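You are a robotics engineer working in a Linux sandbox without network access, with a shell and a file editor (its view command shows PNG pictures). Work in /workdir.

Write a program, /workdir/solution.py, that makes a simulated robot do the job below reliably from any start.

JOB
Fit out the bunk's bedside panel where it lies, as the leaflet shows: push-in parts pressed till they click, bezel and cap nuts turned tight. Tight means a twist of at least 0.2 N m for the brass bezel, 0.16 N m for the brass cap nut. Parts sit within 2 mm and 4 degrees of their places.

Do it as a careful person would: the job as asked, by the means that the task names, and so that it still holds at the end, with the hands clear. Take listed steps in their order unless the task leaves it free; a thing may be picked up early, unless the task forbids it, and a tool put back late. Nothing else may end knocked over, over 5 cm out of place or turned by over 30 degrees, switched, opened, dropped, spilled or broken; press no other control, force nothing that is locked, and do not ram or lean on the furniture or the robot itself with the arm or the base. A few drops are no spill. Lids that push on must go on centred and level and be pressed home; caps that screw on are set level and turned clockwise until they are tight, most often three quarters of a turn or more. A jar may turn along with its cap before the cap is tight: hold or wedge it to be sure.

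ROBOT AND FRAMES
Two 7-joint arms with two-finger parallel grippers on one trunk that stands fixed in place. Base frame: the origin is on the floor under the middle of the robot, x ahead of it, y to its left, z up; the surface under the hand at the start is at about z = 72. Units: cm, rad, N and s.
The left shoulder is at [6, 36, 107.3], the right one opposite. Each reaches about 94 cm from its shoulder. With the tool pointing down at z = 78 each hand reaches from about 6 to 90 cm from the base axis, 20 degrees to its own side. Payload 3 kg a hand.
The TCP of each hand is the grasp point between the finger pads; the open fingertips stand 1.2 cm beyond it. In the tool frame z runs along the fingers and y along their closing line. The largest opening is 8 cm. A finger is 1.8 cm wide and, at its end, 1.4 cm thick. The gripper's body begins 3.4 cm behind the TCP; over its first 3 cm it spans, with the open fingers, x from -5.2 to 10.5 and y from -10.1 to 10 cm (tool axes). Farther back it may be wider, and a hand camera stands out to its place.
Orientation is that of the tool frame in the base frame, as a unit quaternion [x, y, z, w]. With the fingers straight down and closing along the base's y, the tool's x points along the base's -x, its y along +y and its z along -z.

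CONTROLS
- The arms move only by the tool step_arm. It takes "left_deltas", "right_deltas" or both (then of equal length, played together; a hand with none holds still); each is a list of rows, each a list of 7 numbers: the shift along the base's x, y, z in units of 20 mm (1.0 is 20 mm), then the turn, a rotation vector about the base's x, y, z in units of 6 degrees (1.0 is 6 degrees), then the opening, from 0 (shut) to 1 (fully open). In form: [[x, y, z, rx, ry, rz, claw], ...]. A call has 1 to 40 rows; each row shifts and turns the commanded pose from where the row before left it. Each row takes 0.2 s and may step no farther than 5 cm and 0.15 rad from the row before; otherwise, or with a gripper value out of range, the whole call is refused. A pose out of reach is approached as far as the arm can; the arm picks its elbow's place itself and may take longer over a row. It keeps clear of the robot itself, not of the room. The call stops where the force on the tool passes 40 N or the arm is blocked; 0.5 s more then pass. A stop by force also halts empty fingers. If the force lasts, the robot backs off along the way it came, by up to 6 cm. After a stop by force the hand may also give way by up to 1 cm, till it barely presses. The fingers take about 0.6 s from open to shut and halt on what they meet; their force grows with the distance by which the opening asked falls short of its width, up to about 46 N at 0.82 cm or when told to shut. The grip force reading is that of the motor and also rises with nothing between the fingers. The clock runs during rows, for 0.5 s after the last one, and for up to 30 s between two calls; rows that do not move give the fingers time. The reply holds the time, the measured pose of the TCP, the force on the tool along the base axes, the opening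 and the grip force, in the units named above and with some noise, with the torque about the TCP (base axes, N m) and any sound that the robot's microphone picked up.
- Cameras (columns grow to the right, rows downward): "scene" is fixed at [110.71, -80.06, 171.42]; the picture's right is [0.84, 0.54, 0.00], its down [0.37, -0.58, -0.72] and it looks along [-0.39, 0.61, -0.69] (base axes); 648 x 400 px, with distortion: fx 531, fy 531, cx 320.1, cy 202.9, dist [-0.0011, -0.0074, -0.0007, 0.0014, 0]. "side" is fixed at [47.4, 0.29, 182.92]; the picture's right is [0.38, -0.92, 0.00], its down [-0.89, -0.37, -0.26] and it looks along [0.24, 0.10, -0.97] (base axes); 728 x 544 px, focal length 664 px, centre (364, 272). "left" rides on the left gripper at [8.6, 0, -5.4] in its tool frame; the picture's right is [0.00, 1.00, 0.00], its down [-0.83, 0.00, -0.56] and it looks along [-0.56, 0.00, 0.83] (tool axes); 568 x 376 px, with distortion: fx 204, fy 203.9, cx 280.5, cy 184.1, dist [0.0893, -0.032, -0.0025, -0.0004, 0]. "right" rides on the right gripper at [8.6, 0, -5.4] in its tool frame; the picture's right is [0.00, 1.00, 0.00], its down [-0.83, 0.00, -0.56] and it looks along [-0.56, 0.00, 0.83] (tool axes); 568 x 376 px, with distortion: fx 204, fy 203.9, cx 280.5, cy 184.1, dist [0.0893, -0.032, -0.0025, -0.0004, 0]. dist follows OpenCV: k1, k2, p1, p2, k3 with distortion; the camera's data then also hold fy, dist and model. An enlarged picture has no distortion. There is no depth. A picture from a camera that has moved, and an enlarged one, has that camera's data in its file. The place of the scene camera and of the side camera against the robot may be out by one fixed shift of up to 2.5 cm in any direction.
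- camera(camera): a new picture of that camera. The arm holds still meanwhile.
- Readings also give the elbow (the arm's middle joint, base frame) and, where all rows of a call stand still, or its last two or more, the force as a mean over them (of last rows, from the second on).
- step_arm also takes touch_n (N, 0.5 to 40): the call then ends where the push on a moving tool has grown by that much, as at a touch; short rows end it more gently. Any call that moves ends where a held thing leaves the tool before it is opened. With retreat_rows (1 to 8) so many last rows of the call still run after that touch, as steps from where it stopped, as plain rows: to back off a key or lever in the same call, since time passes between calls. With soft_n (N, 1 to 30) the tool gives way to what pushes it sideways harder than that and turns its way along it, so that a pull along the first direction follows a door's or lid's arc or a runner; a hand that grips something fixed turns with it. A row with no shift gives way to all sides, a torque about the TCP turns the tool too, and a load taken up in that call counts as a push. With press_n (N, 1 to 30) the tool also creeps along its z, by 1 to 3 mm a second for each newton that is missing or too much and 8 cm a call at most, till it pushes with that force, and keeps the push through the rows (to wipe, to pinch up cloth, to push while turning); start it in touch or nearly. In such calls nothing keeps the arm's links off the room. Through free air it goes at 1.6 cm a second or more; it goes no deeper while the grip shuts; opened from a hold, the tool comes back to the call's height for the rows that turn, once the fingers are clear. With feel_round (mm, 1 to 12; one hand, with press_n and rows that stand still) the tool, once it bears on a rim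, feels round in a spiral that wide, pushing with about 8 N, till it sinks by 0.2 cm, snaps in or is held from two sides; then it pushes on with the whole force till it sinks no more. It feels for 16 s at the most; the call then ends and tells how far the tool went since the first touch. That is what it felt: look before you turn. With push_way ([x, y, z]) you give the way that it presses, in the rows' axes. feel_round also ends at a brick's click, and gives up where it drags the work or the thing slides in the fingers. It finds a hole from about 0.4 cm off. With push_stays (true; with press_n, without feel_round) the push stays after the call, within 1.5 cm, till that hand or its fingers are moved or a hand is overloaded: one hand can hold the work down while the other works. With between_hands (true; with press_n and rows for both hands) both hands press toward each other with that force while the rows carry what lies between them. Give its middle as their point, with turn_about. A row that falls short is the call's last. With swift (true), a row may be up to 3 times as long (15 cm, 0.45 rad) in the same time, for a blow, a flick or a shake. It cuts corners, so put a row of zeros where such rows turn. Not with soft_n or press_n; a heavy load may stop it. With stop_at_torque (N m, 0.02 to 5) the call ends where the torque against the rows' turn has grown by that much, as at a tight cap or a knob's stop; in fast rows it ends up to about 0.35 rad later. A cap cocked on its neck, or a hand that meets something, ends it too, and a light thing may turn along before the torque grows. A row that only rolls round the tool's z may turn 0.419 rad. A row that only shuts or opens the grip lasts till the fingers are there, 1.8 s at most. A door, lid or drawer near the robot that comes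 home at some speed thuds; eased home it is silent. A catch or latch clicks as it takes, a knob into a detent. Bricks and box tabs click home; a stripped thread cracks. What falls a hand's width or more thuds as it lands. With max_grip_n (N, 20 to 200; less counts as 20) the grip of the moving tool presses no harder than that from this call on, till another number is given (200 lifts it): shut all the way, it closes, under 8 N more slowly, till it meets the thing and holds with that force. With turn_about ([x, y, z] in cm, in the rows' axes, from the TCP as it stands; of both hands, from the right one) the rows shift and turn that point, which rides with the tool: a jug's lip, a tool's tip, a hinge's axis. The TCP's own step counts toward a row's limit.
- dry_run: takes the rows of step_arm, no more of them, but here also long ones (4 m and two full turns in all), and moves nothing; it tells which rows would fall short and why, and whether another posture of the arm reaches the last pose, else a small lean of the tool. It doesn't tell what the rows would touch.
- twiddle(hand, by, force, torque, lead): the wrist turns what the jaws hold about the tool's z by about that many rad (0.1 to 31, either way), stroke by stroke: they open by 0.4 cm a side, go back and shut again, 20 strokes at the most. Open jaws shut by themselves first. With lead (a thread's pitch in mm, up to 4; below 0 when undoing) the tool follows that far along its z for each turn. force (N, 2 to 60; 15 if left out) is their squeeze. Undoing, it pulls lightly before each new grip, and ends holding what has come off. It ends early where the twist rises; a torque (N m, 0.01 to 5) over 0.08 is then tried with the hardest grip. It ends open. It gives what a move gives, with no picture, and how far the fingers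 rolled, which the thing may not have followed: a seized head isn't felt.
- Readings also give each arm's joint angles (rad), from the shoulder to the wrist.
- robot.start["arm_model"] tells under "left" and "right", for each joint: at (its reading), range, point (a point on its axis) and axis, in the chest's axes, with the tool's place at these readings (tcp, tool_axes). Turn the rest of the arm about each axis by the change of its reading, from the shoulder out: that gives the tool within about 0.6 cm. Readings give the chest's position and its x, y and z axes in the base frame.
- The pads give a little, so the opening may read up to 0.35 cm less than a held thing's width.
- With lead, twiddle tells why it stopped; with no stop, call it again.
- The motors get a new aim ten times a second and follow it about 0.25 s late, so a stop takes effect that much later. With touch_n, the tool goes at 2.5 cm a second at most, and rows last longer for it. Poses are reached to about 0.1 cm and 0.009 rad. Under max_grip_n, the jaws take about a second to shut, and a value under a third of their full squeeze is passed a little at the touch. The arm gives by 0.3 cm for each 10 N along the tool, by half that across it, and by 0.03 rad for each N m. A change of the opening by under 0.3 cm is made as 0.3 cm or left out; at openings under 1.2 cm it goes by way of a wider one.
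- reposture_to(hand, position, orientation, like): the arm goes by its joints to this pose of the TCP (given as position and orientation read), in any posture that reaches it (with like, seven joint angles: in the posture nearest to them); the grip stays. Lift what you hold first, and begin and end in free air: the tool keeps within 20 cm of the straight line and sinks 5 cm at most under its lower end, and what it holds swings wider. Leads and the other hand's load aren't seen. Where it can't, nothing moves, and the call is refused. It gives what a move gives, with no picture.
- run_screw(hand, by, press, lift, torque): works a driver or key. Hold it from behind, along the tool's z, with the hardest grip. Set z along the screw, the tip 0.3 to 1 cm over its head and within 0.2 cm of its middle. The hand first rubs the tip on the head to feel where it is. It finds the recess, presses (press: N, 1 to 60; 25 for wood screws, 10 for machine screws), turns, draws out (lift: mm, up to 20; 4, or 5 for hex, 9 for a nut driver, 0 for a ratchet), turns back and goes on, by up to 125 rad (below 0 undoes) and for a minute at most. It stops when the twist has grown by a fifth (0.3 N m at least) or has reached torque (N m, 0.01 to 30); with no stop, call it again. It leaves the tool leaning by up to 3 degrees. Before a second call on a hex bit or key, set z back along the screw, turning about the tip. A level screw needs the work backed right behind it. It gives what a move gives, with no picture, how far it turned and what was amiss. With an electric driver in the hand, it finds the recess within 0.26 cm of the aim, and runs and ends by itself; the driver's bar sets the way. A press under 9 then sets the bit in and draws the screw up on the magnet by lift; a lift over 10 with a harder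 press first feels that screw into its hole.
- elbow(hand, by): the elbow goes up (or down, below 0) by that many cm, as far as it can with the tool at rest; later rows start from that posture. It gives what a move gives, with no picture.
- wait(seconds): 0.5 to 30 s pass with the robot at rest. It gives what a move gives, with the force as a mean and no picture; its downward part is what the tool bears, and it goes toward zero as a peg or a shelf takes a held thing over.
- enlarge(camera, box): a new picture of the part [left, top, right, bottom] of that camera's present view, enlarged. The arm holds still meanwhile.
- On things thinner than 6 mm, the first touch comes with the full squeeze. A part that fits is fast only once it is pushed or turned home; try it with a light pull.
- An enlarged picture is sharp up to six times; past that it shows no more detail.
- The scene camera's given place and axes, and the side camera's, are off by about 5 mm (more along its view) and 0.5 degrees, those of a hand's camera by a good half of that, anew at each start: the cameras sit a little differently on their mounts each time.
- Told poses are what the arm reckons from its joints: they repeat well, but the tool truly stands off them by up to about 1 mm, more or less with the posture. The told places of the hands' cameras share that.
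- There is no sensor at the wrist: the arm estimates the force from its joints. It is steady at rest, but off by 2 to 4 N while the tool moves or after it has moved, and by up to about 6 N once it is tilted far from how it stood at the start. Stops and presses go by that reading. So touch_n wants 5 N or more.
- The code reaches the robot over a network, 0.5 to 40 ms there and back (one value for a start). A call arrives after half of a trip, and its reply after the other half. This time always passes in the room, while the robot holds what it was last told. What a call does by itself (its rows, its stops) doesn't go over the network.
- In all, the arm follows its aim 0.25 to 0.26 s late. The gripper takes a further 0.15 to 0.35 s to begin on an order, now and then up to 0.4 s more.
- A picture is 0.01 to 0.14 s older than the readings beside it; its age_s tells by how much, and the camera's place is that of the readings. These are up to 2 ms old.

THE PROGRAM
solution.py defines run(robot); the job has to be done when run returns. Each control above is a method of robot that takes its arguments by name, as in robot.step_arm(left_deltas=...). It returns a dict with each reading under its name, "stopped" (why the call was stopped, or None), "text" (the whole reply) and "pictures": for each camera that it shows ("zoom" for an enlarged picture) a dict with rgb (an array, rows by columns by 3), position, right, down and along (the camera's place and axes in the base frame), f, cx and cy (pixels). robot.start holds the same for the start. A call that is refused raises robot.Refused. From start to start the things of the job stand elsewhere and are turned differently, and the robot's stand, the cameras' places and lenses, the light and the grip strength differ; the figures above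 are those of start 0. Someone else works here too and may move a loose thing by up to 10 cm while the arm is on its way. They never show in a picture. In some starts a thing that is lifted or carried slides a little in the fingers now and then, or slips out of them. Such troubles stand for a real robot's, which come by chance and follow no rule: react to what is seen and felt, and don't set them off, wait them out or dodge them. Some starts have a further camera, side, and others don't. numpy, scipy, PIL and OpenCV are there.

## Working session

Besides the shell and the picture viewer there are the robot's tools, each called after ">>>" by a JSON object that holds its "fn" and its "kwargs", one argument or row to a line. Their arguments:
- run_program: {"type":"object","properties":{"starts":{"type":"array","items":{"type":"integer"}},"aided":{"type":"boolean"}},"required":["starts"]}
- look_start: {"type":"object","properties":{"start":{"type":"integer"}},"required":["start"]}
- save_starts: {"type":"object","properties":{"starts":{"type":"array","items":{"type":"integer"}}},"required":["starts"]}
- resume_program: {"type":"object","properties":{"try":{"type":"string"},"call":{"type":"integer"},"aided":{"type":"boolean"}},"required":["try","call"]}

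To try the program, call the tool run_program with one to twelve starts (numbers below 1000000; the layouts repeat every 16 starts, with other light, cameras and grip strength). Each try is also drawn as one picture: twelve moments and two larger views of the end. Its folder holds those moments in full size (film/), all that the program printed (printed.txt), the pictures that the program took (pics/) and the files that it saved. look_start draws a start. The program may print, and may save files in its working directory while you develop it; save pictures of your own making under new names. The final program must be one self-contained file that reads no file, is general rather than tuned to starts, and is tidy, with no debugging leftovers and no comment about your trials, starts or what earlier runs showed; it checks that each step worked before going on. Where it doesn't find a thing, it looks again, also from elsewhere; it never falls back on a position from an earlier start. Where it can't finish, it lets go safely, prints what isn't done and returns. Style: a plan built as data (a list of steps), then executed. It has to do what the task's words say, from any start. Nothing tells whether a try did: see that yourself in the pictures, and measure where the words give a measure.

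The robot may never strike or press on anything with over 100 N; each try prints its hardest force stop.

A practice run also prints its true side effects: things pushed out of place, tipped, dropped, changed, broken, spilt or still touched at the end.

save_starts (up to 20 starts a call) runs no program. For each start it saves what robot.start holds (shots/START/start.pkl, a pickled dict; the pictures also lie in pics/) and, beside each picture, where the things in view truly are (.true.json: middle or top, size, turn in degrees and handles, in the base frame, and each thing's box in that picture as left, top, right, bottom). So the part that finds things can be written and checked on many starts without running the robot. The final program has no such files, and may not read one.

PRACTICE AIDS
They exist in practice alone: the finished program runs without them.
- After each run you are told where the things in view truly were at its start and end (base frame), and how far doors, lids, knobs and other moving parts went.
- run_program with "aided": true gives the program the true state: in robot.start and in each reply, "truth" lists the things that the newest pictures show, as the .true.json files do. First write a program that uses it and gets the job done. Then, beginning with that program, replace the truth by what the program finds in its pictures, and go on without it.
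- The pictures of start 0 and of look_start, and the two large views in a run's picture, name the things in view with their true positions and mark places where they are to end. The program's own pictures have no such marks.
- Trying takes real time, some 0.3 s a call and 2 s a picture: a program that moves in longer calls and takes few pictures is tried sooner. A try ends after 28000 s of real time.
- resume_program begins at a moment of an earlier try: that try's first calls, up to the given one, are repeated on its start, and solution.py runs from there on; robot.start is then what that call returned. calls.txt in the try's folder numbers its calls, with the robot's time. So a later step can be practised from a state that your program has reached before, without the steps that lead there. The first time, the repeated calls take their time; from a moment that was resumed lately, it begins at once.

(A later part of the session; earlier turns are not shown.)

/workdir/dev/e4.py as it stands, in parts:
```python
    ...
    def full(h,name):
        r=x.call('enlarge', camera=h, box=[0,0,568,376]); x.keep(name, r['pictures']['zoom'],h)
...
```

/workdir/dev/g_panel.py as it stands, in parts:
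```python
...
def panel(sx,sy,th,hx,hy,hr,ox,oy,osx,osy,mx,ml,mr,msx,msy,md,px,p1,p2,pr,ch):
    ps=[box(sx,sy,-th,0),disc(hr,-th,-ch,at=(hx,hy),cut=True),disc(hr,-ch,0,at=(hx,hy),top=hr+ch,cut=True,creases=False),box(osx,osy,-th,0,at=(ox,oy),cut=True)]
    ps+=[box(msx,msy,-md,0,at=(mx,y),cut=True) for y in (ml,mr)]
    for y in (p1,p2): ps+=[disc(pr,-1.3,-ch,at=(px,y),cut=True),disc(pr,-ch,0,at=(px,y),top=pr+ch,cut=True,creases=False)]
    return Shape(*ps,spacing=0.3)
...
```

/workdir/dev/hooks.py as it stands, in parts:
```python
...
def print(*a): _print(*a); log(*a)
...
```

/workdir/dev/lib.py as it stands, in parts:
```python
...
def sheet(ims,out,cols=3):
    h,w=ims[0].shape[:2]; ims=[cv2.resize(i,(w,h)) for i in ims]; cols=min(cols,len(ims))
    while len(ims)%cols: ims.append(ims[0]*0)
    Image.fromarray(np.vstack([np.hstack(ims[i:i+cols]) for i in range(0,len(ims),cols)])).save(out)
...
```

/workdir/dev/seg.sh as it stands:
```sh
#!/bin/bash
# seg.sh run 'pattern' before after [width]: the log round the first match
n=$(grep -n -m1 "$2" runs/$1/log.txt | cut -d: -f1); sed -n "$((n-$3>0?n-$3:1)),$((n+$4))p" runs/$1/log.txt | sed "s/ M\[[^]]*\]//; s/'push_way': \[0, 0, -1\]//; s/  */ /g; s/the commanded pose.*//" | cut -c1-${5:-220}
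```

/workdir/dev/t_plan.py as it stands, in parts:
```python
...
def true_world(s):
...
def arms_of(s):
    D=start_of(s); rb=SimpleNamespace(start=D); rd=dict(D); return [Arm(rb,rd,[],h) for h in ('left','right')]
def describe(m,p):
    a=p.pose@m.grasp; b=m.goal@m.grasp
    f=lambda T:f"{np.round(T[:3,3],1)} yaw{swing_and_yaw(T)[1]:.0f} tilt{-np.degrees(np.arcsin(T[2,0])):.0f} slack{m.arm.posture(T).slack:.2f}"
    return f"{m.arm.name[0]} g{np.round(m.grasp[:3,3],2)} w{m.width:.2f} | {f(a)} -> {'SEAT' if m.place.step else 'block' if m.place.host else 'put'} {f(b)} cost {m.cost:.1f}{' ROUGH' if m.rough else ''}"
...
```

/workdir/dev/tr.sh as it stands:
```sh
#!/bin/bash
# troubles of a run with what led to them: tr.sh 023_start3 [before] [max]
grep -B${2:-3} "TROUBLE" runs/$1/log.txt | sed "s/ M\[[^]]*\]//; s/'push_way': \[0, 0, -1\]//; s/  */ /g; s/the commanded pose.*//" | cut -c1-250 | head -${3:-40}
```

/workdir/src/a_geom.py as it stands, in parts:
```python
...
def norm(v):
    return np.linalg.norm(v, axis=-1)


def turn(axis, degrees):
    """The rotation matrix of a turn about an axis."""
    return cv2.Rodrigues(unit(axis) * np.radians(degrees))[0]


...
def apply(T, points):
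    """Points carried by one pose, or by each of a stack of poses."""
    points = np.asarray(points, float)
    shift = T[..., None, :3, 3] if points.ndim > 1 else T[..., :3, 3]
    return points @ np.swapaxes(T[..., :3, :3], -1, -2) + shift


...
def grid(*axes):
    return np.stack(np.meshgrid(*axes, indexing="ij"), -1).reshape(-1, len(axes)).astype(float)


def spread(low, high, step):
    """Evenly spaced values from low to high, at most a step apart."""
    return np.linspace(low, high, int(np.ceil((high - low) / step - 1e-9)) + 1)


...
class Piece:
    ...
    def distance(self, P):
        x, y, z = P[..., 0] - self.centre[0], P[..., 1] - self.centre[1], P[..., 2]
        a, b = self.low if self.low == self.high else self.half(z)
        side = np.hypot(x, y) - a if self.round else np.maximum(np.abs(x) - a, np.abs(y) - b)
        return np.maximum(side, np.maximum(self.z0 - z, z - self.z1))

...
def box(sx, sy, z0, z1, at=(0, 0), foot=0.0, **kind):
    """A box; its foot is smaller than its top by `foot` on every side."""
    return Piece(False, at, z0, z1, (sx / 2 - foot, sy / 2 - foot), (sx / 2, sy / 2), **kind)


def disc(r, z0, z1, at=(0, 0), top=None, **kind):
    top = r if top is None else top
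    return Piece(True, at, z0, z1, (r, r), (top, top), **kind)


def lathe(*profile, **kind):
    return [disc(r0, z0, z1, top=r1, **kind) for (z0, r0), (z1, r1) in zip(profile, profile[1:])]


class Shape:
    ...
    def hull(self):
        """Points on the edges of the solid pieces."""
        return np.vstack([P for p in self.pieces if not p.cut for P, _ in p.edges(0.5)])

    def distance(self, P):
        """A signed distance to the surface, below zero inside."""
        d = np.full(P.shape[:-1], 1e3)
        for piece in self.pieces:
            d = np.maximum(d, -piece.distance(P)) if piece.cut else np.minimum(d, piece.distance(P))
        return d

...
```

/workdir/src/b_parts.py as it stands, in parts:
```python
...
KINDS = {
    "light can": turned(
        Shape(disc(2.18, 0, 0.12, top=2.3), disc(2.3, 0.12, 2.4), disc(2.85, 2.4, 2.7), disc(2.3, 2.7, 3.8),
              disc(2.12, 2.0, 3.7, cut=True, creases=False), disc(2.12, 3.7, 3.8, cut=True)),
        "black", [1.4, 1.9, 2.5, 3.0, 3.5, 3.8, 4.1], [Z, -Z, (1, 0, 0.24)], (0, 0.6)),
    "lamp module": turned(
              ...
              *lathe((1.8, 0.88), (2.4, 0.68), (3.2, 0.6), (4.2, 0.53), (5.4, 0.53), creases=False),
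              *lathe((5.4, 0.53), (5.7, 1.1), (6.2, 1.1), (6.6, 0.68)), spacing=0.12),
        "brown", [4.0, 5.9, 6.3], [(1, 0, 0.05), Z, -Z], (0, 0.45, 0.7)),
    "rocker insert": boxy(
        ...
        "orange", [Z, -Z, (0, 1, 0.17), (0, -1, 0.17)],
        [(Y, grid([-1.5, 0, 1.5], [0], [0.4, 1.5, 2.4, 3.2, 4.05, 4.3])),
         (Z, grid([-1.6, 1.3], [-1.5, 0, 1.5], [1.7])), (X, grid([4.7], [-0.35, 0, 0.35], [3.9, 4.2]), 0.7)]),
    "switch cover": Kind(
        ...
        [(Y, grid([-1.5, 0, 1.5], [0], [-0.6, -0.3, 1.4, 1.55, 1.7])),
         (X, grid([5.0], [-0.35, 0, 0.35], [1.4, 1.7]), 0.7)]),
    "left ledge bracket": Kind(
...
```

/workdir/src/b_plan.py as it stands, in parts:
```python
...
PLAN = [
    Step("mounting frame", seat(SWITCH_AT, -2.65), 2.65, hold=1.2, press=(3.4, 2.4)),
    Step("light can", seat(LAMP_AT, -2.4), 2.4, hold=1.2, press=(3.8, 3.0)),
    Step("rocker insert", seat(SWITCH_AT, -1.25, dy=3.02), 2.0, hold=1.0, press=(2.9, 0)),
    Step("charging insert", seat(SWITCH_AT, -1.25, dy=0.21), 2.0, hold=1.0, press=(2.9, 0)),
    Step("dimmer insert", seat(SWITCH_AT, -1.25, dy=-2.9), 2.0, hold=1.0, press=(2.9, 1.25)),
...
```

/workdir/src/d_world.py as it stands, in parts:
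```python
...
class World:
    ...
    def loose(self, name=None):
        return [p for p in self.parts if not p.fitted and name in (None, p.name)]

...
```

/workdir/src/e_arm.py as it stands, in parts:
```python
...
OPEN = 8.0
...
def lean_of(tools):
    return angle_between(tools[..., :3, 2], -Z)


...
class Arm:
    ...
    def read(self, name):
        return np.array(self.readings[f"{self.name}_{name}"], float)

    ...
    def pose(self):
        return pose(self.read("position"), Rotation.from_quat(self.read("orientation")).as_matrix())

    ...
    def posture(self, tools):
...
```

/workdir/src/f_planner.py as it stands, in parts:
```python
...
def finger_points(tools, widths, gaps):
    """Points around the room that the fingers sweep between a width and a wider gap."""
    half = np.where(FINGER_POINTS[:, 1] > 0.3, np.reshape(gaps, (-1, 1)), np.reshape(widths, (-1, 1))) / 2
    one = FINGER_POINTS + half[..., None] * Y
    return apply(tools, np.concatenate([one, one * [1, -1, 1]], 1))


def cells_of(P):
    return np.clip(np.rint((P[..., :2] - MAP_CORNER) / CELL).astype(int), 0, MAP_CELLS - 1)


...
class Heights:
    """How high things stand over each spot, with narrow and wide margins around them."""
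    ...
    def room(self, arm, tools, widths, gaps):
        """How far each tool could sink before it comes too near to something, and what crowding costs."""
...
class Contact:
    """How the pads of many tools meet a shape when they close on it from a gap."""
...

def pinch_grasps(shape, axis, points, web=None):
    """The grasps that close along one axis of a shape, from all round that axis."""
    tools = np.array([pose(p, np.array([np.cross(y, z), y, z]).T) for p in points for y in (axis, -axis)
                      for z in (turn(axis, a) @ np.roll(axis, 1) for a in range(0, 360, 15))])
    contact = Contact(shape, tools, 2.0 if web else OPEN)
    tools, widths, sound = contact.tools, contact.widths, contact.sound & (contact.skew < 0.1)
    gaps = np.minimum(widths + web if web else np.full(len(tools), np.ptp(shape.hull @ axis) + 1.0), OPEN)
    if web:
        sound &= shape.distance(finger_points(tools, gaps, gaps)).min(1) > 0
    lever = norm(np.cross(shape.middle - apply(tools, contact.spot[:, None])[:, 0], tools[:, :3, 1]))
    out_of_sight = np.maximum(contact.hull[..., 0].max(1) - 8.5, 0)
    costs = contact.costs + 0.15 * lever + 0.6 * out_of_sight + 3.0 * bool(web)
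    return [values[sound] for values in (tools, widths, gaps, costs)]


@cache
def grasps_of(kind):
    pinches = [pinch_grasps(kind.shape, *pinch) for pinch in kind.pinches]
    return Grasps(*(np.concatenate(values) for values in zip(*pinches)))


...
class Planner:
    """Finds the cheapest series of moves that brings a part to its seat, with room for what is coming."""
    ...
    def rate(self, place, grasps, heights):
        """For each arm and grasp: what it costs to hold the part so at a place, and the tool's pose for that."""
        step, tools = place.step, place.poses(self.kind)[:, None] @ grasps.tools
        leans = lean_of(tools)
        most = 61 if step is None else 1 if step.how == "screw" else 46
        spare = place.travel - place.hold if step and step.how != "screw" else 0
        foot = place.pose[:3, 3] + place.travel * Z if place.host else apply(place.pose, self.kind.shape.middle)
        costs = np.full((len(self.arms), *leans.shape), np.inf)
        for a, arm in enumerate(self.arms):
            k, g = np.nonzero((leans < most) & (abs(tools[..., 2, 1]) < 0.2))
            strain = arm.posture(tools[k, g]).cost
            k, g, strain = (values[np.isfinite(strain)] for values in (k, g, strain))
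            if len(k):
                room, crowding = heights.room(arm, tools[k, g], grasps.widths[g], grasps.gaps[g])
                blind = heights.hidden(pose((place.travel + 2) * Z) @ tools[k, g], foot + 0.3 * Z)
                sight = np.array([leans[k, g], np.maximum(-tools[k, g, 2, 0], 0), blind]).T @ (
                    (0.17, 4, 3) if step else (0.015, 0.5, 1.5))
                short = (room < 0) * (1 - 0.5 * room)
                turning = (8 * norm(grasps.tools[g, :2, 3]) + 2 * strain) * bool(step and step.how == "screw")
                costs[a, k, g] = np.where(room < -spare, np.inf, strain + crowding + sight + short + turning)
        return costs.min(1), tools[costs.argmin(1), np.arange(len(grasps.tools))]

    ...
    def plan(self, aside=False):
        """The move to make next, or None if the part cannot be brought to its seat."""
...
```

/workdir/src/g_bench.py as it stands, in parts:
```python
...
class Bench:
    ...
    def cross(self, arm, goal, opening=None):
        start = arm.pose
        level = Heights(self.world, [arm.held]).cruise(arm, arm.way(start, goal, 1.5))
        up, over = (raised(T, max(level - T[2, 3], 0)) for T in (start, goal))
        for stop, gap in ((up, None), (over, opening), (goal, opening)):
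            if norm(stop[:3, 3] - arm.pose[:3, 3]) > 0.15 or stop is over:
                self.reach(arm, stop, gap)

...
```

View /tmp/a.png

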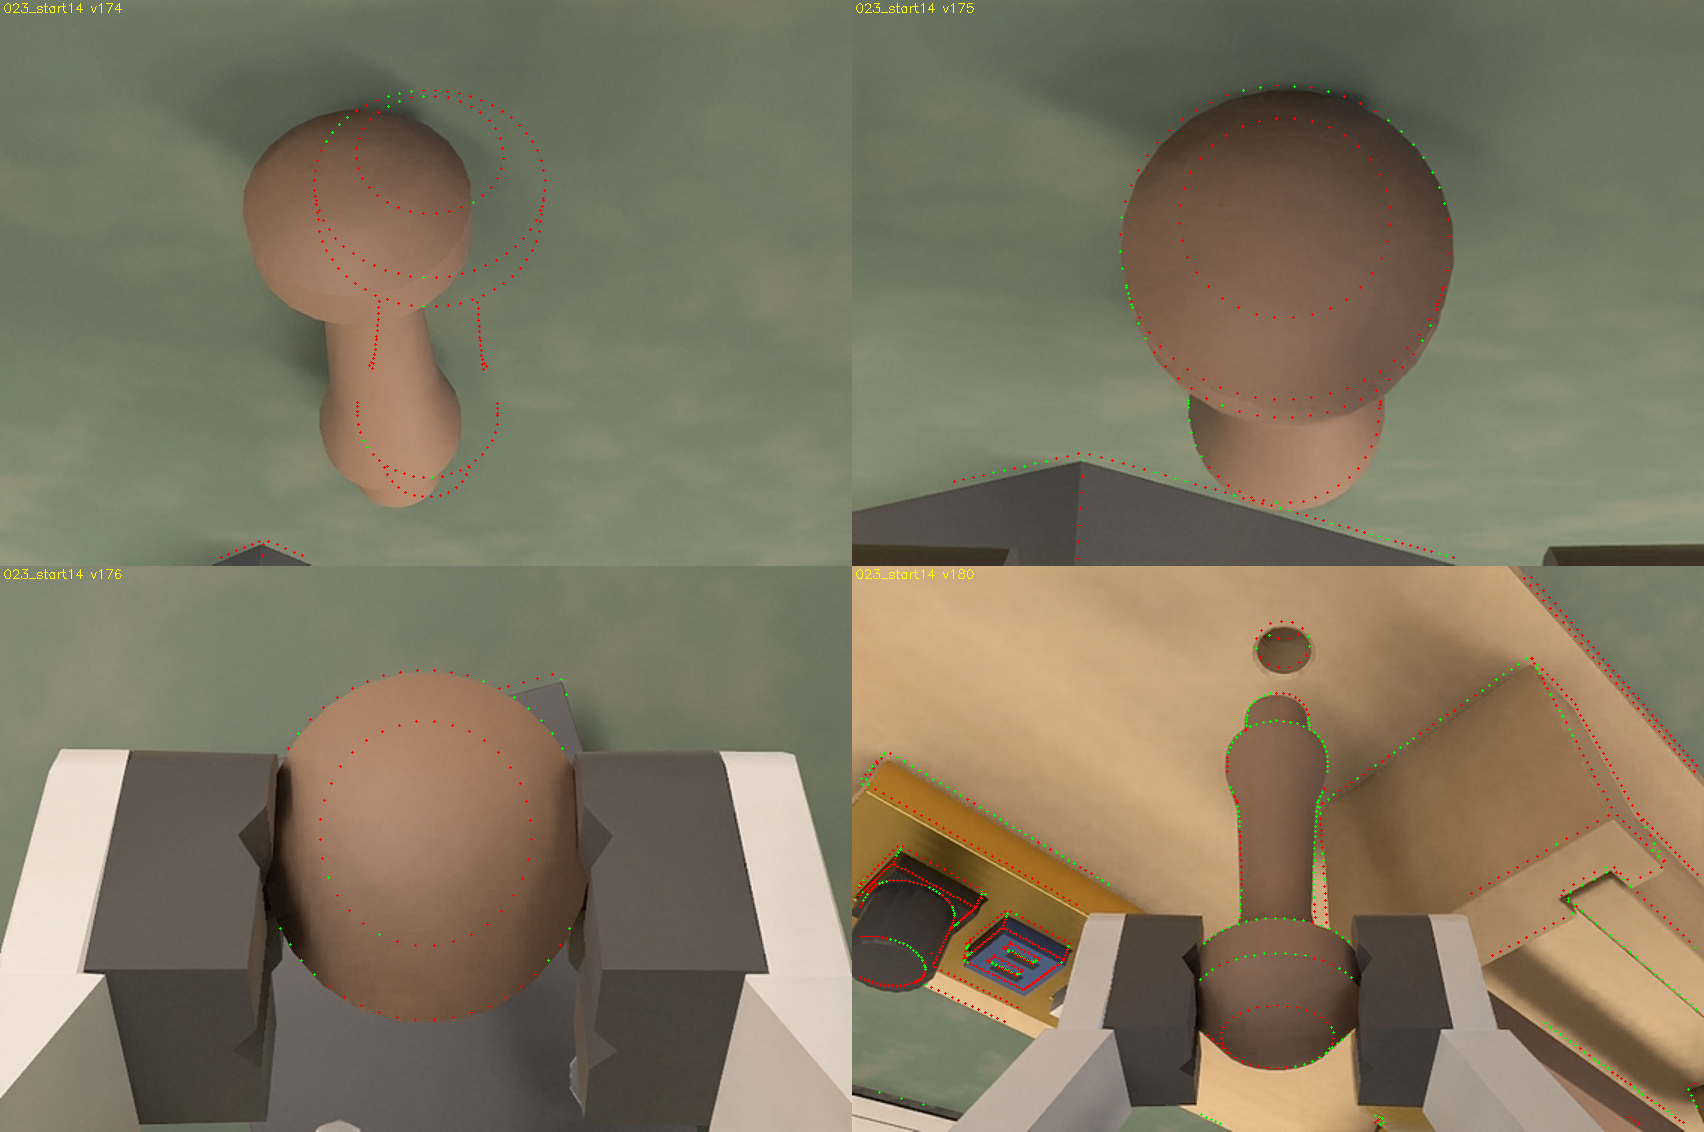

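```bash
cd /workdir; python - <<'E'
import re
def sub(f,a,b,n=1):
    s=open('src/'+f).read(); assert s.count(a)>=1,(f,a); open('src/'+f,'w').write(s.replace(a,b) if n==0 else s.replace(a,b,n))
sub('b_parts.py',"""*lathe((5.4, 0.53), (5.7, 1.1), (6.2, 1.1), (6.6, 0.68)), spacing=0.12),
        "brown", [4.0, 5.9, 6.3], [(1, 0, 0.05), Z, -Z], (0, 0.45, 0.7)),""","""disc(0.53, 5.4, 5.7, top=1.1, creases=False), disc(1.1, 5.7, 6.2),
              *lathe((6.2, 1.1), (6.47, 0.78), (6.6, 0.35), creases=False), spacing=0.12),
        "brown", [4.0, 5.9, 6.3], [(1, 0, 0.05), Z], (0, 0.45, 0.7, 0.95)),""")
sub('f_planner.py',"k, g = np.nonzero((leans < most) & (abs(tools[..., 2, 1]) < 0.2))","k, g = np.nonzero((leans < most) & (rolls < 0.55))")
sub('f_planner.py',"        leans = lean_of(tools)\n","        leans, rolls = lean_of(tools), abs(tools[..., 2, 1])\n")
sub('f_planner.py',"""                sight = np.array([leans[k, g], np.maximum(-tools[k, g, 2, 0], 0), blind]).T @ (
                    (0.17, 4, 3) if step else (0.015, 0.5, 1.5))
""","""                sight = np.array([leans[k, g], rolls[k, g], np.maximum(-tools[k, g, 2, 0], 0), blind]).T @ (
                    (0.17, 8, 4, 3) if step else (0.015, 8, 6 if place.host else 0.5, 1.5))
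""")
E
cat > dev/t_case.py <<'E'
from t_plan import *
import pickle
def state_world(path):
    d=pickle.load(open(path,'rb')); w=World(); w.table_z=d['table_z']
    for k,T in d['fixtures'].items(): getattr(w,k).pose=T
    for p,(T,f) in zip(w.parts,d['parts']): p.pose,p.step=T,(min([s for s in PLAN if s.part==p.name],key=lambda s:norm((w.panel.pose@s.seat-T)[:3,3])) if f else None)
    return w
def upto(w,n):
    for p,st in list(zip(w.parts,PLAN))[:n]: p.pose=w.panel.pose@st.seat; p.step=st
    return w
def chain(w,arms,p,st):
    for i in range(5):
        t=time.time(); m=Planner(w,arms,p,st).plan()
        if m is None: print('  NO PLAN',p.name,p.middle,f'{time.time()-t:.1f}s'); return False
        print(' ',p.name[-12:].ljust(12),describe(m,p),f'roll{np.degrees(np.arcsin((p.pose@m.grasp)[2,1])):.0f} {time.time()-t:.1f}s'); p.pose=m.goal
        if m.place.step: return True
def topview(w,out,box=(45,105,-65,65),extra=()):
    H=Heights(w); a=cells_of(np.array([box[0],box[2],0.])); b=cells_of(np.array([box[1],box[3],0.]))
    im=cv2.applyColorMap(np.clip((H.exact[a[0]:b[0],a[1]:b[1]]-w.table_z)*25,0,255).astype(np.uint8),cv2.COLORMAP_TURBO)[::-1,::-1,::-1]
    return np.ascontiguousarray(im)
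if __name__=='__main__':
    w=state_world('../runs/023_start1/s17.state'); chain(w,arms_of(1),w.loose('peg')[0],PLAN[17]); ims=[topview(state_world('../runs/023_start1/s17.state'),0)]
    w=state_world('../runs/023_start9/s7.state'); ims.append(topview(w,0)); chain(w,arms_of(9),w.loose('opal lens')[0],PLAN[7])
    w=upto(true_world(10),13); ims.append(topview(w,0)); chain(w,arms_of(10),w.parts[13],PLAN[13])
    for s in (13,15):
        w=upto(true_world(s),6); ims.append(topview(w,0)); chain(w,arms_of(s),w.parts[6],PLAN[6])
    sheet([cv2.resize(i,None,fx=.65,fy=.65) for i in ims],'/tmp/a.png',2)
E
cd dev; python t_case.py
```

```text
  NO PLAN peg [83.806 -6.712 72.95 ] 14.3s
  NO PLAN opal lens [91.762 24.514 72.644] 4.5s
  NO PLAN book bar [57.9 -6.8 72.5] 0.8s
  switch cover r g[0.  0.  1.7] w5.20 | [ 91.4 -30.   73.7] yaw178 tilt-30 slack1.34 -> SEAT [ 77.5 -12.5  76.9] yaw-90 tilt-30 slack6.12 cost 12.6 roll0 0.4s
  NO PLAN switch cover [ 90.7   -28.3    72.585] 0.6s
```

View /tmp/a.png

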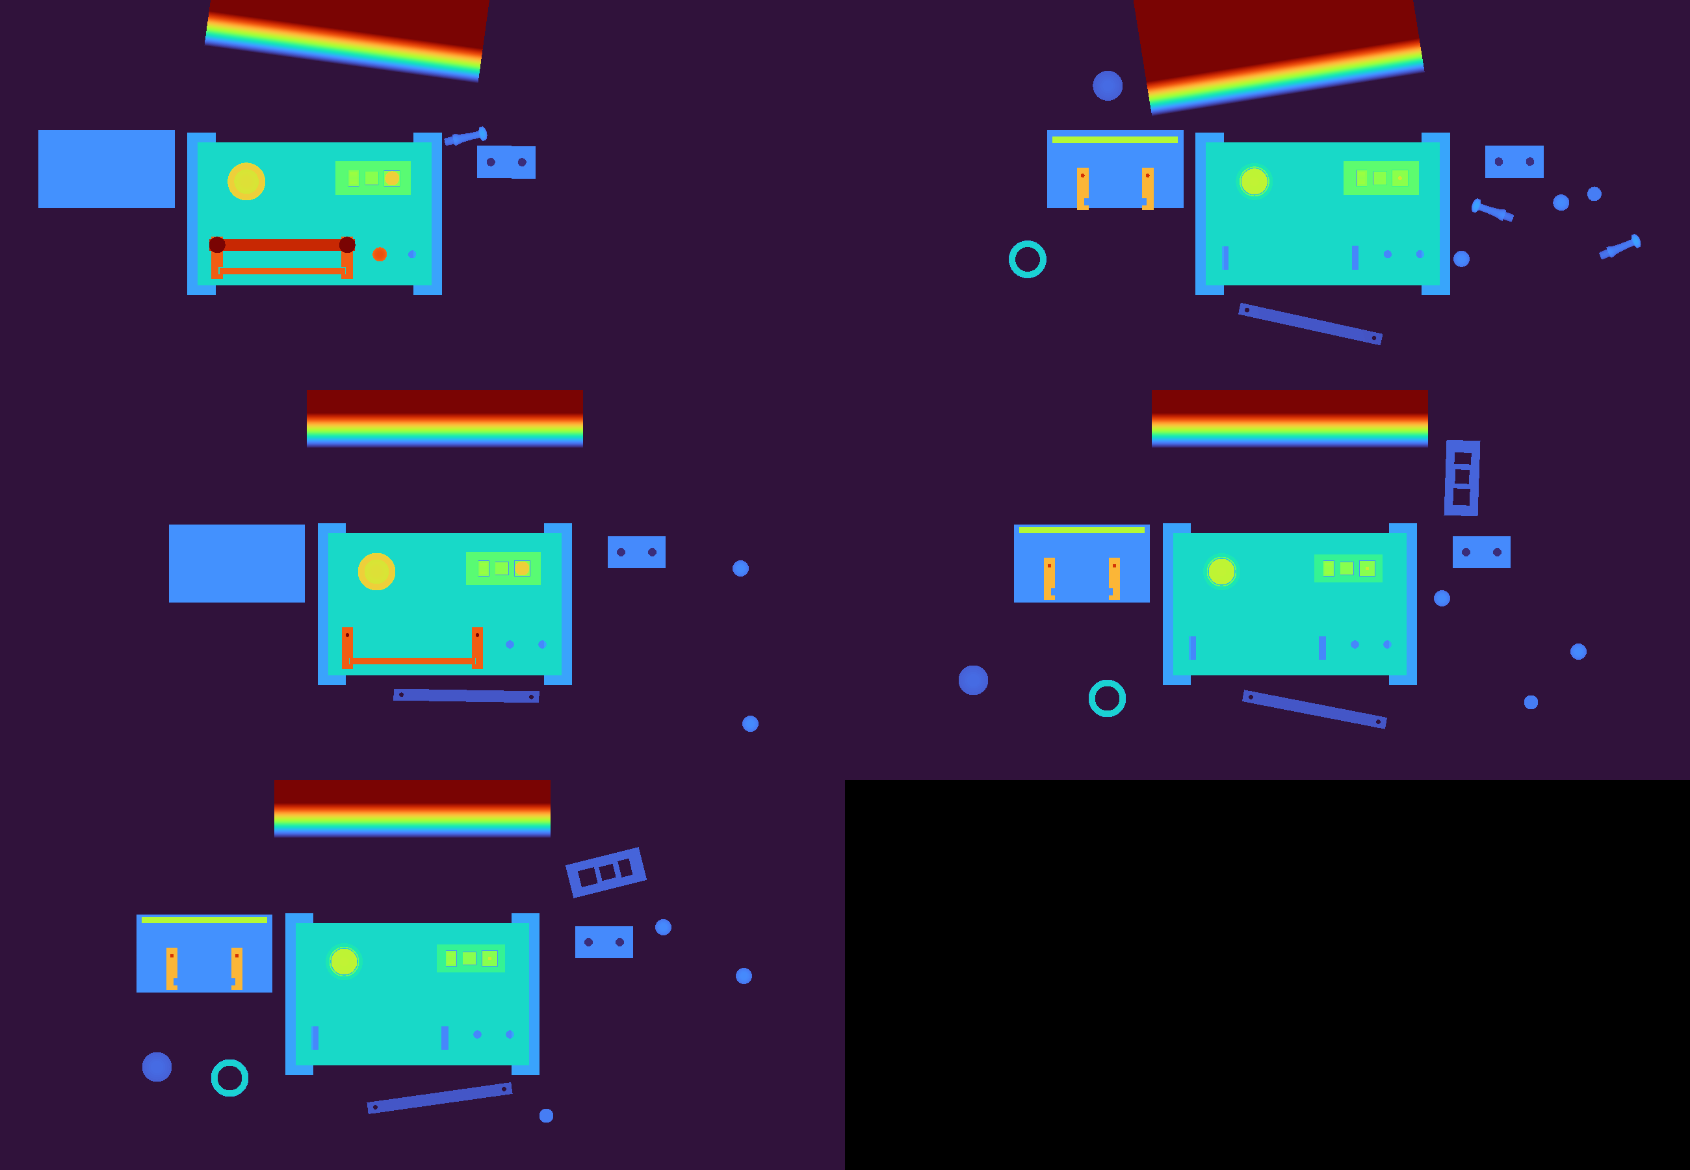

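```bash
cd /workdir; for s in 5 12; do dev/seg.sh 023_start$s 'left the tool' 7 9 230; echo; done; grep -c "left the tool" runs/0*/log.txt | grep -v ":0"; cd dev; python t_plan.py 10 | tail -12 | cut -c1-200
```

```text
 #1 3s r step10 -> [ 44.97 -52.03 99.91] y30.0 t-0.1 r-0.2 w8.00 F[ 0.9 -0.5 -0.7] 
 #2 5s l step10 -> [69.98 45.06 99.93] y-0.2 t-14.9 r-0.3 w8.00 F[ 2.7 -0.1 -1. ] 
 #3 v001 l zoom1.0 
 #4 8s l step8 -> [70.01 19.94 99.98] y-0.0 t-15.1 r0.3 w8.00 F[ 2.2 -1.3 -2.2] 
 #5 v002 l zoom1.0 
 #6 11s l step12 -> [ 44.96 52.03 100.07] y-29.8 t-0.2 r-0.1 w8.00 F[2.8 0.5 0. ] 
 #7 13s r step8 -> [ 70.01 -44.97 99.93] y-0.0 t-15.2 r0.2 w8.00 F[ 1.1 1. -0.6] 
 #8 v003 r zoom1.0 
 #9 16s r step8 -> [ 70. -19.99 100.08] y0.0 t-15.1 r0.2 w8.00 F[ 1.3 -0.5 -1.7] 

 fit ['charging insert'] views[87] shift[ 0. -0. 0.] turn[-0.02 -0.01 0.02] q0.52 len2184 
 doubts [-20.18 -16.79]
 #211 334s r step2 -> [70.48 4.23 78.99] y89.9 t29.8 r-0.1 w2.97 F[-2.7 0.7 0.6] 
 #212 335s r step4 {'touch_n': 10} -> [70.44 4.12 77.13] y90.5 t29.9 r-0.0 w2.97 F[-3.8 1.3 -0.8] 
 #213 337s r step4 -> [70.44 4.13 77.13] y90.5 t29.8 r0.0 w1.92 F[-3.9 1.4 -0.7] 
 #214 338s r step2 -> [70.48 4.09 79.63] y90.5 t29.8 r0.0 w1.92 F[-3.3 0. -1.6] 
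 #215 339s r step3 -> [70.51 4.1 83.68] y90.5 t29.9 r-0.0 w1.92 F[-1.4 0.1 -3. ] 
 #216 342s r step28 -> [70.49 -4.87 83.73] y24.5 t15.8 r36.7 w0.00 F[-3.2 -0.4 -1.1] stopped in row 10 (right hand): the held thing left the tool; 
TROUBLE in carry : the right arm was stopped: stopped in row 10 (right hand): the held thing left the tool; 
RECOVER
 #217 343s r step3 -> [70.49 -4.87 83.73] y24.5 t15.8 r36.7 w0.00 F[-3.4 0.1 -1. ] 
 #218 344s r step3 -> [70.49 -4.87 83.73] y24.5 t15.8 r36.7 w3.00 F[-3.3 0.2 -1. ] 
FORGET charging insert [70.36 -4.26 82.95]
 #219 345s r step3 -> [70.45 -4.84 91.71] y24.5 t15.8 r36.7 w3.00 F[-2. 1. 0.9] 
 #220 347s r step2 -> [70.46 -4.85 91.69] y24.5 t15.8 r36.7 w7.99 F[-2. 0.9 0.9] 
 #221 v088 r zoom1.0 
SEARCH charging insert

runs/023_start11/log.txt:1
runs/023_start12/log.txt:2
runs/023_start3/log.txt:2
  dimmer knob  r g[0.  0.  1.7] w2.20 | [ 78.6 -43.5  73.7] yaw-78 tilt0 slack6.48 -> SEAT [ 77.5 -15.4  78.6] yaw-60 tilt0 slack5.85 cost 5.3 0.1s
  brass bezel  l g[0.  0.  1.8] w5.80 | [74.9 46.  73.8] yaw-2 tilt-0 slack9.80 -> SEAT [77.   7.  77.2] yaw-180 tilt-0 slack3.41 cost 5.9 0.0s
  edge bracket l g[0.  0.  4.5] w6.50 | [75.9 33.5 78.4] yaw-90 tilt0 slack10.26 -> SEAT [65.2 11.5 79.6] yaw-90 tilt0 slack16.20 cost 4.7 0.0s
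  edge bracket l g[0.  0.  4.5] w6.50 | [75.9 23.5 78.4] yaw-90 tilt0 slack9.20 -> SEAT [65.2 -8.5 79.6] yaw-90 tilt0 slack6.28 cost 4.8 0.0s
  ledge board  l g[-2.5  0.   3.5] w1.00 | [83.4 31.  75.9] yaw-90 tilt0 slack2.36 -> SEAT [63.2  4.  78.6] yaw-90 tilt0 slack14.61 cost 5.1 0.0s
  NO PLAN book bar [57.9 -6.8 72. ]
  rass cap nut r g[0.  0.  1.7] w2.50 | [ 53.6 -50.5  73.7] yaw-86 tilt-0 slack29.01 -> SEAT [67.2 11.5 82.9] yaw90 tilt-0 slack3.14 cost 6.4 0.1s
  rass cap nut r g[0.  0.  1.7] w2.50 | [ 77.5 -49.   73.7] yaw85 tilt-0 slack6.79 -> SEAT [67.2 -8.5 82.9] yaw90 tilt-0 slack13.49 cost 5.3 0.1s
  peg          r g[0.95 0.   4.  ] w1.19 | [ 72.  -47.9  73.9] yaw52 tilt27 slack13.68 -> block [ 79.8 -36.3  76.4] yaw-105 tilt-60 slack5.33 cost 13.4 4.3s
  peg          r g[0.  0.  6.3] w2.20 | [ 80.  -35.4  78.7] yaw165 tilt0 slack6.27 -> SEAT [ 65.8 -13.5  80. ] yaw90 tilt0 slack16.47 cost 6.2 0.1s
  peg          r g[0.95 0.   4.  ] w1.19 | [ 57.5 -42.7  73.9] yaw-166 tilt27 slack17.80 -> block [ 79.8 -36.3  76.4] yaw-105 tilt-60 slack5.33 cost 13.9 4.3s
  peg          r g[0.  0.  6.3] w2.20 | [ 80.  -35.4  78.7] yaw90 tilt0 slack6.27 -> SEAT [ 65.8 -18.5  80.1] yaw105 tilt0 slack18.04 cost 6.2 0.1s
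```

```bash
cd /workdir; dev/tr.sh 023_start5 9 22; echo; dev/tr.sh 023_start3 5 30; echo; dev/seg.sh 023_start11 'left the tool' 5 3 230
```

```text
 identify black 12 at[ 58.85 -51.93 72.03]: dimmer knob [ 59.46 -51.85 73.11] up[ 1. -0. -0.] x-3 z-3 score4.5 cover0.61 q0.32 sight0.74 good=False 1.2s
 #237 386s r step15 -> [ 60.09 -59.93 96.05] y-0.1 t-15.2 r0.2 w7.96 F[ 0.7 -0.6 -0.6] 
 #238 v091 r zoom1.0 
 #239 v092 r zoom6.0 
 identify black 9 at[ 60.58 -51.16 72.03]: dimmer insert [ 59.96 -52.19 73.22] up[ 1. 0. -0.] x-48 z-105 score20.7 cover0.47 q0.86 sight0.99 good=True 2.4s
MOVE dimmer insert r g[0.9 0. 2.3] w2.36 | [ 59.87 -52.52 74.12] y74.8 t30.0 r0.1 -> put [ 70.47 -25.42 77.48] y-90.0 t-60.0 r0.0 cost 11.6
 #240 399s r step15 -> [ 59.82 -52.52 81.01] y74.7 t30.0 r0.1 w7.96 F[-0.2 -0.4 1.2] 
 #241 v093 r zoom4.4 
 fit ['dimmer insert'] views[93] shift[-0.05 0.02 -0. ] turn[-0. 0. 0.1] q0.05 len1383 
TROUBLE in sight : the dimmer insert is not where it was
--
 #382 v126 l zoom2.5 
 fit ['brass bezel'] views[126] shift[-0. -0.05 -0.07] turn[-0.05 -0.01 0. ] q0.82 len1939 
 #383 617s l step2 -> [82.19 40.23 76.42] y-135.1 t-0.1 r-0.1 w6.79 F[2.8 2.3 0.4] 
 #384 619s l step5 {'touch_n': 10} -> [82.24 40.27 73.75] y-135.1 t-0.1 r-0.1 w6.79 F[1.4 2.3 1.7] 
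 #385 620s l step4 -> [82.24 40.27 73.74] y-135.2 t-0.2 r-0.2 w5.70 F[1.6 2.2 1.8] 
 #386 621s l step2 -> [82.26 40.24 76.29] y-135.1 t-0.1 r-0.1 w5.69 F[ 2. -0.1 1.7] 
 #387 623s l step4 -> [82.19 40.26 83.9 ] y-135.1 t-0.2 r-0.2 w5.69 F[ 2.7 0.6 -1.7] 
 #388 627s l step24 -> [77.98 9.6 83.86] y9.6 t0.1 r0.3 w5.69 F[ 1.7 -0.5 -1.2] left hand out of reach, approached as far as the arm can: row 19 (row 19: joint 1 at its end (1 is at the shoulder); short by 0.9 cm and 0.07 rad)
 #389 628s l step6 -> [77.76 9.01 83.96] y13.6 t0.5 r0.1 w5.69 F[ 3. -0.1 -1.5] left hand out of reach, approached as far as the arm can: row 1 (row 1: joint 1 at its end (1 is at the shoulder); short by 1.0 cm and 0.052 rad)
TROUBLE in enter : the left arm fell short of a pose
RECOVER

 #89 136s r step2 -> [ 65.87 -60.89 76.83] y-0.8 t-0.3 r0.1 w5.40 F[-1.3 -1.2 0. ] 
 #90 137s r step2 {'touch_n': 10} -> [ 65.96 -60.88 76.26] y-0.8 t0.1 r-0.3 w5.40 F[-1.1 -0.7 0.3] 
 #91 138s r step4 -> [ 65.97 -60.88 76.27] y-0.8 t0.1 r-0.3 w4.27 F[-1. -0.7 0.2] 
 #92 139s r step2 -> [ 65.91 -60.88 78.8 ] y-0.8 t0.1 r-0.3 w4.27 F[ 0.1 -1.2 -0.7] 
 #93 140s r step2 -> [ 65.94 -60.93 80.51] y-0.8 t0.1 r-0.3 w3.27 F[-1.2 -0.7 0.4] stopped in row 2 (right hand): the held thing left the tool; 
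TROUBLE in enter : the right arm was stopped: stopped in row 2 (right hand): the held thing left the tool; 
--
 #103 v069 r zoom2.7 
 fit ['mounting frame'] views[69] shift[-0. 0. -0.01] turn[0.26 0.08 0.05] q0.83 len2769 
 #104 158s r step2 -> [ 69.5 -53.99 78.16] y98.8 t-49.3 r0.1 w1.86 F[-0.6 0. -1.2] 
 #105 160s r step6 {'touch_n': 10} -> [ 69.5 -53.96 77.22] y99.2 t-49.8 r-0.1 w1.86 F[-1.5 0.2 -1.6] stopped in row 3 (right hand): TOUCH; 
 #106 161s r step3 {'touch_n': 10} -> [ 69.53 -53.89 77.15] y99.3 t-49.9 r-0.0 w1.86 F[-0.5 0.1 -1.6] stopped in row 1 (right hand): TOUCH; 
TROUBLE in carry : the fingers met something beside the mounting frame
--
 #116 v073 r zoom2.6 
 fit ['mounting frame'] views[73] shift[ 0. -0.02 -0.02] turn[ 0.08 0.06 -0.01] q0.78 len2605 
 #117 175s r step2 -> [ 69.57 -53.95 78.25] y98.8 t-34.7 r0.1 w1.87 F[-0.8 -0.9 0.7] 
 #118 176s r step6 {'touch_n': 10} -> [ 69.65 -53.98 77.23] y98.8 t-34.7 r0.1 w1.87 F[-1.5 -1.3 -0.3] stopped in row 3 (right hand): TOUCH; 
 #119 177s r step3 {'touch_n': 10} -> [ 69.66 -54. 77.23] y98.8 t-34.7 r0.1 w1.87 F[-1.2 -1.3 -0.4] stopped in row 1 (right hand): TOUCH; 
TROUBLE in carry : the fingers met something beside the mounting frame
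--
 #129 v077 r zoom2.6 
 fit ['mounting frame'] views[77] shift[ 0.02 0.01 -0.01] turn[0.02 0.06 0.02] q0.76 len2483 
 #130 192s r step2 -> [ 69.67 -54. 78.15] y98.2 t-35.4 r-0.0 w1.87 F[-1.5 -1.1 -0.7] 
 #131 193s r step7 {'touch_n': 10} -> [ 69.69 -53.95 77.19] y98.6 t-35.1 r0.2 w1.87 F[-0.2 -0.3 -0.3] stopped in row 3 (right hand): TOUCH; 
 #132 194s r step3 {'touch_n': 10} -> [ 69.69 -53.92 77.17] y98.6 t-35.1 r0.2 w1.87 F[-1.2 -0.9 -0.9] stopped in row 1 (right hand): TOUCH; 
TROUBLE in carry : the fingers met something beside the mounting frame
--
 #142 v081 r zoom2.5 
 fit ['mounting frame'] views[81] shift[-0.01 0.01 -0. ] turn[ 0.28 0.1 -0.05] q0.70 len3209 

 #560 1253s r step6 {'touch_n': 8} -> [ 80.63 -31.5 79.39] y-105.3 t-57.0 r-0.2 w2.02 F[-2.2 0.7 1.6] stopped in row 4 (right hand): TOUCH; 
 #561 1255s r step8 {'press_n': 8, , 'soft_n': 3} -> [ 80.64 -31.5 79.39] y-105.4 t-57.2 r-0.3 w2.02 F[-3.5 0.8 7.9] 
 #562 1256s r step4 {'touch_n': 8} -> [ 80.66 -31.47 79.36] y-105.2 t-56.8 r-0.2 w2.02 F[-0.5 0.2 0.3] stopped in row 3 (right hand): TOUCH; 
 #563 1271s r step4 {'press_n': 10, 'feel_round': 3, } -> [ 80.54 -31.17 78.67] y-106.9 t-57.5 r0.2 w0.83 F[-0.4 -0.5 2.3] the right tool went since the first touch: [-0.09, 0.29, -0.68]|stopped in row 4 (right hand): it sank and 
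 entered [ 8.9 -26.68 -2.36] tilt0.7 room True
 #564 1273s r step10 {'press_n': 8, , 'soft_n': 3} -> [ 80.51 -31.22 78.35] y-106.9 t-57.5 r0.2 w0.00 F[-1.1 -0.2 0. ] stopped in row 4 (right hand): the held thing left the tool; 
 #565 1274s r step6 {'press_n': 3, , 'soft_n': 3} -> [ 80.53 -31.23 77.58] y-106.9 t-57.5 r0.2 w0.00 F[-0.5 1.4 1.5] 
 let go at [ 8.89 -26.74 -3.45] tilt0.7
 #566 1276s r step3 -> [ 80.53 -31.23 77.58] y-106.9 t-57.5 r0.2 w3.20 F[-0.5 1.4 1.5] 
```

```bash
cd /workdir/dev; python - <<'E'
from t_case import *
w=upto(true_world(15),6); arms=arms_of(15); p=w.parts[6]; P=Planner(w,arms,p,PLAN[6]); g=P.grasps
print(p.pose, len(g.tools))
web=np.flatnonzero(g.widths<3)
T=p.pose@g.tools[web]
ok=lean_of(T)<61
for i,t in zip(web[ok],T[ok]):
    po=arms[1].posture(t); r=P.heights.room(arms[1],t[None],g.widths[i],g.gaps[i])
    print(g.tools[i][:3,3],f'w{g.widths[i]:.2f}',f'lean{lean_of(t):.0f} z{t[:3,2]} slack{po.slack:.2f} roll{po.roll:.2f} cost{po.cost:.1f} room{r[0]}')
g=grasps_of(KINDS['peg']); print(len(g.tools), np.unique(np.round(g.widths,1),return_counts=True))
E
```

```text
[[ -0.242  -0.97    0.     90.7  ]
 [  0.97   -0.242   0.    -28.3  ]
 [  0.      0.      1.     72.   ]
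 [  0.      0.      0.      1.   ]] 304
454 (array([0.9, 1.1, 1.2, 1.3, 2.2, 6.6]), array([  2,  14,  88,  22, 184, 144]))
```

```bash
cd /workdir; python - <<'E'
def sub(f,a,b,n=1):
    s=open('src/'+f).read(); assert s.count(a)>=1,(f,a); open('src/'+f,'w').write(s.replace(a,b) if n==0 else s.replace(a,b,n))
sub('b_parts.py',"[0.4, 1.5, 2.4, 3.2, 4.05, 4.3]","[0.4, 1.5, 2.4, 3.2, 4.05]")
sub('b_parts.py',"(X, grid([4.7], [-0.35, 0, 0.35], [3.9, 4.2]), 0.7)","(X, grid([4.7], [-0.3, -0.15, 0, 0.15, 0.3], [3.6, 3.9]), 0.7)")
sub('b_parts.py',"(X, grid([5.0], [-0.35, 0, 0.35], [1.4, 1.7]), 0.7)","(X, grid([5.0], [-0.3, -0.15, 0, 0.15, 0.3], [1.45, 1.7]), 0.7)")
s=open('src/f_planner.py').read()
a=s.index("def pinch_grasps"); b=s.index("@cache\ndef grasps_of")
s=s[:a]+'''def pinch_grasps(shape, axis, points, web=None):
    """The grasps that close along one axis of a shape, from all round that axis.

    To pinch the web between a pocket and the part's end, the fingers open by just that much and go in from above.
    """
    tools = np.array([pose(p, np.array([np.cross(y, z), y, z]).T) for p in points for y in (axis, -axis)
                      for z in (turn(axis, a) @ np.roll(axis, 1) for a in range(0, 360, 15))])
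    contact = Contact(shape, tools, 2.0 if web else OPEN, 0.15 if web else 0.3)
    tools, widths, sound = contact.tools, contact.widths, contact.sound & (contact.skew < (0.5 if web else 0.1))
    gaps = np.minimum(widths + web if web else np.full(len(tools), np.ptp(shape.hull @ axis) + 1.0), OPEN)
    if web:
        on_the_way = finger_points(tools, gaps, gaps) + spread(0, 1.5, 0.1)[:, None, None, None] * Z
        sound &= (shape.distance(on_the_way).min((0, 2)) > 0.1) & (lean_of(tools) < 35)
    lever = norm(np.cross(shape.middle - apply(tools, contact.spot[:, None])[:, 0], tools[:, :3, 1]))
    out_of_sight = np.maximum(contact.hull[..., 0].max(1) - 8.5, 0)
    costs = contact.costs + 0.15 * lever + 0.6 * out_of_sight + 3.0 * bool(web)
    return [values[sound] for values in (tools, widths, gaps, costs)]


'''+s[b:]
open('src/f_planner.py','w').write(s)
E
cd dev; python - <<'E'
from t_case import *
w=upto(true_world(15),6); arms=arms_of(15); p=w.parts[6]; P=Planner(w,arms,p,PLAN[6]); g=P.grasps
print(len(g.tools))
web=np.flatnonzero(g.widths<3)
T=p.pose@g.tools[web]
ok=lean_of(T)<61
for i,t in zip(web[ok],T[ok]):
    po=arms[1].posture(t); r=P.heights.room(arms[1],t[None],g.widths[i],g.gaps[i])
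    print(g.tools[i][:3,3],f'w{g.widths[i]:.2f}',f'lean{lean_of(t):.0f} z{t[:3,2]} slack{po.slack:.2f} roll{po.roll:.2f} cost{po.cost:.1f} room{r[0]}')
chain(w,arms,p,PLAN[6])
g=grasps_of(KINDS['mounting frame']); print(np.unique(np.round(g.widths,1),return_counts=True))
E
```

```text
286
  NO PLAN switch cover [ 90.7   -28.3    72.585] 0.5s
(array([3.4, 3.5, 4.4]), array([ 12,  75, 142]))
```

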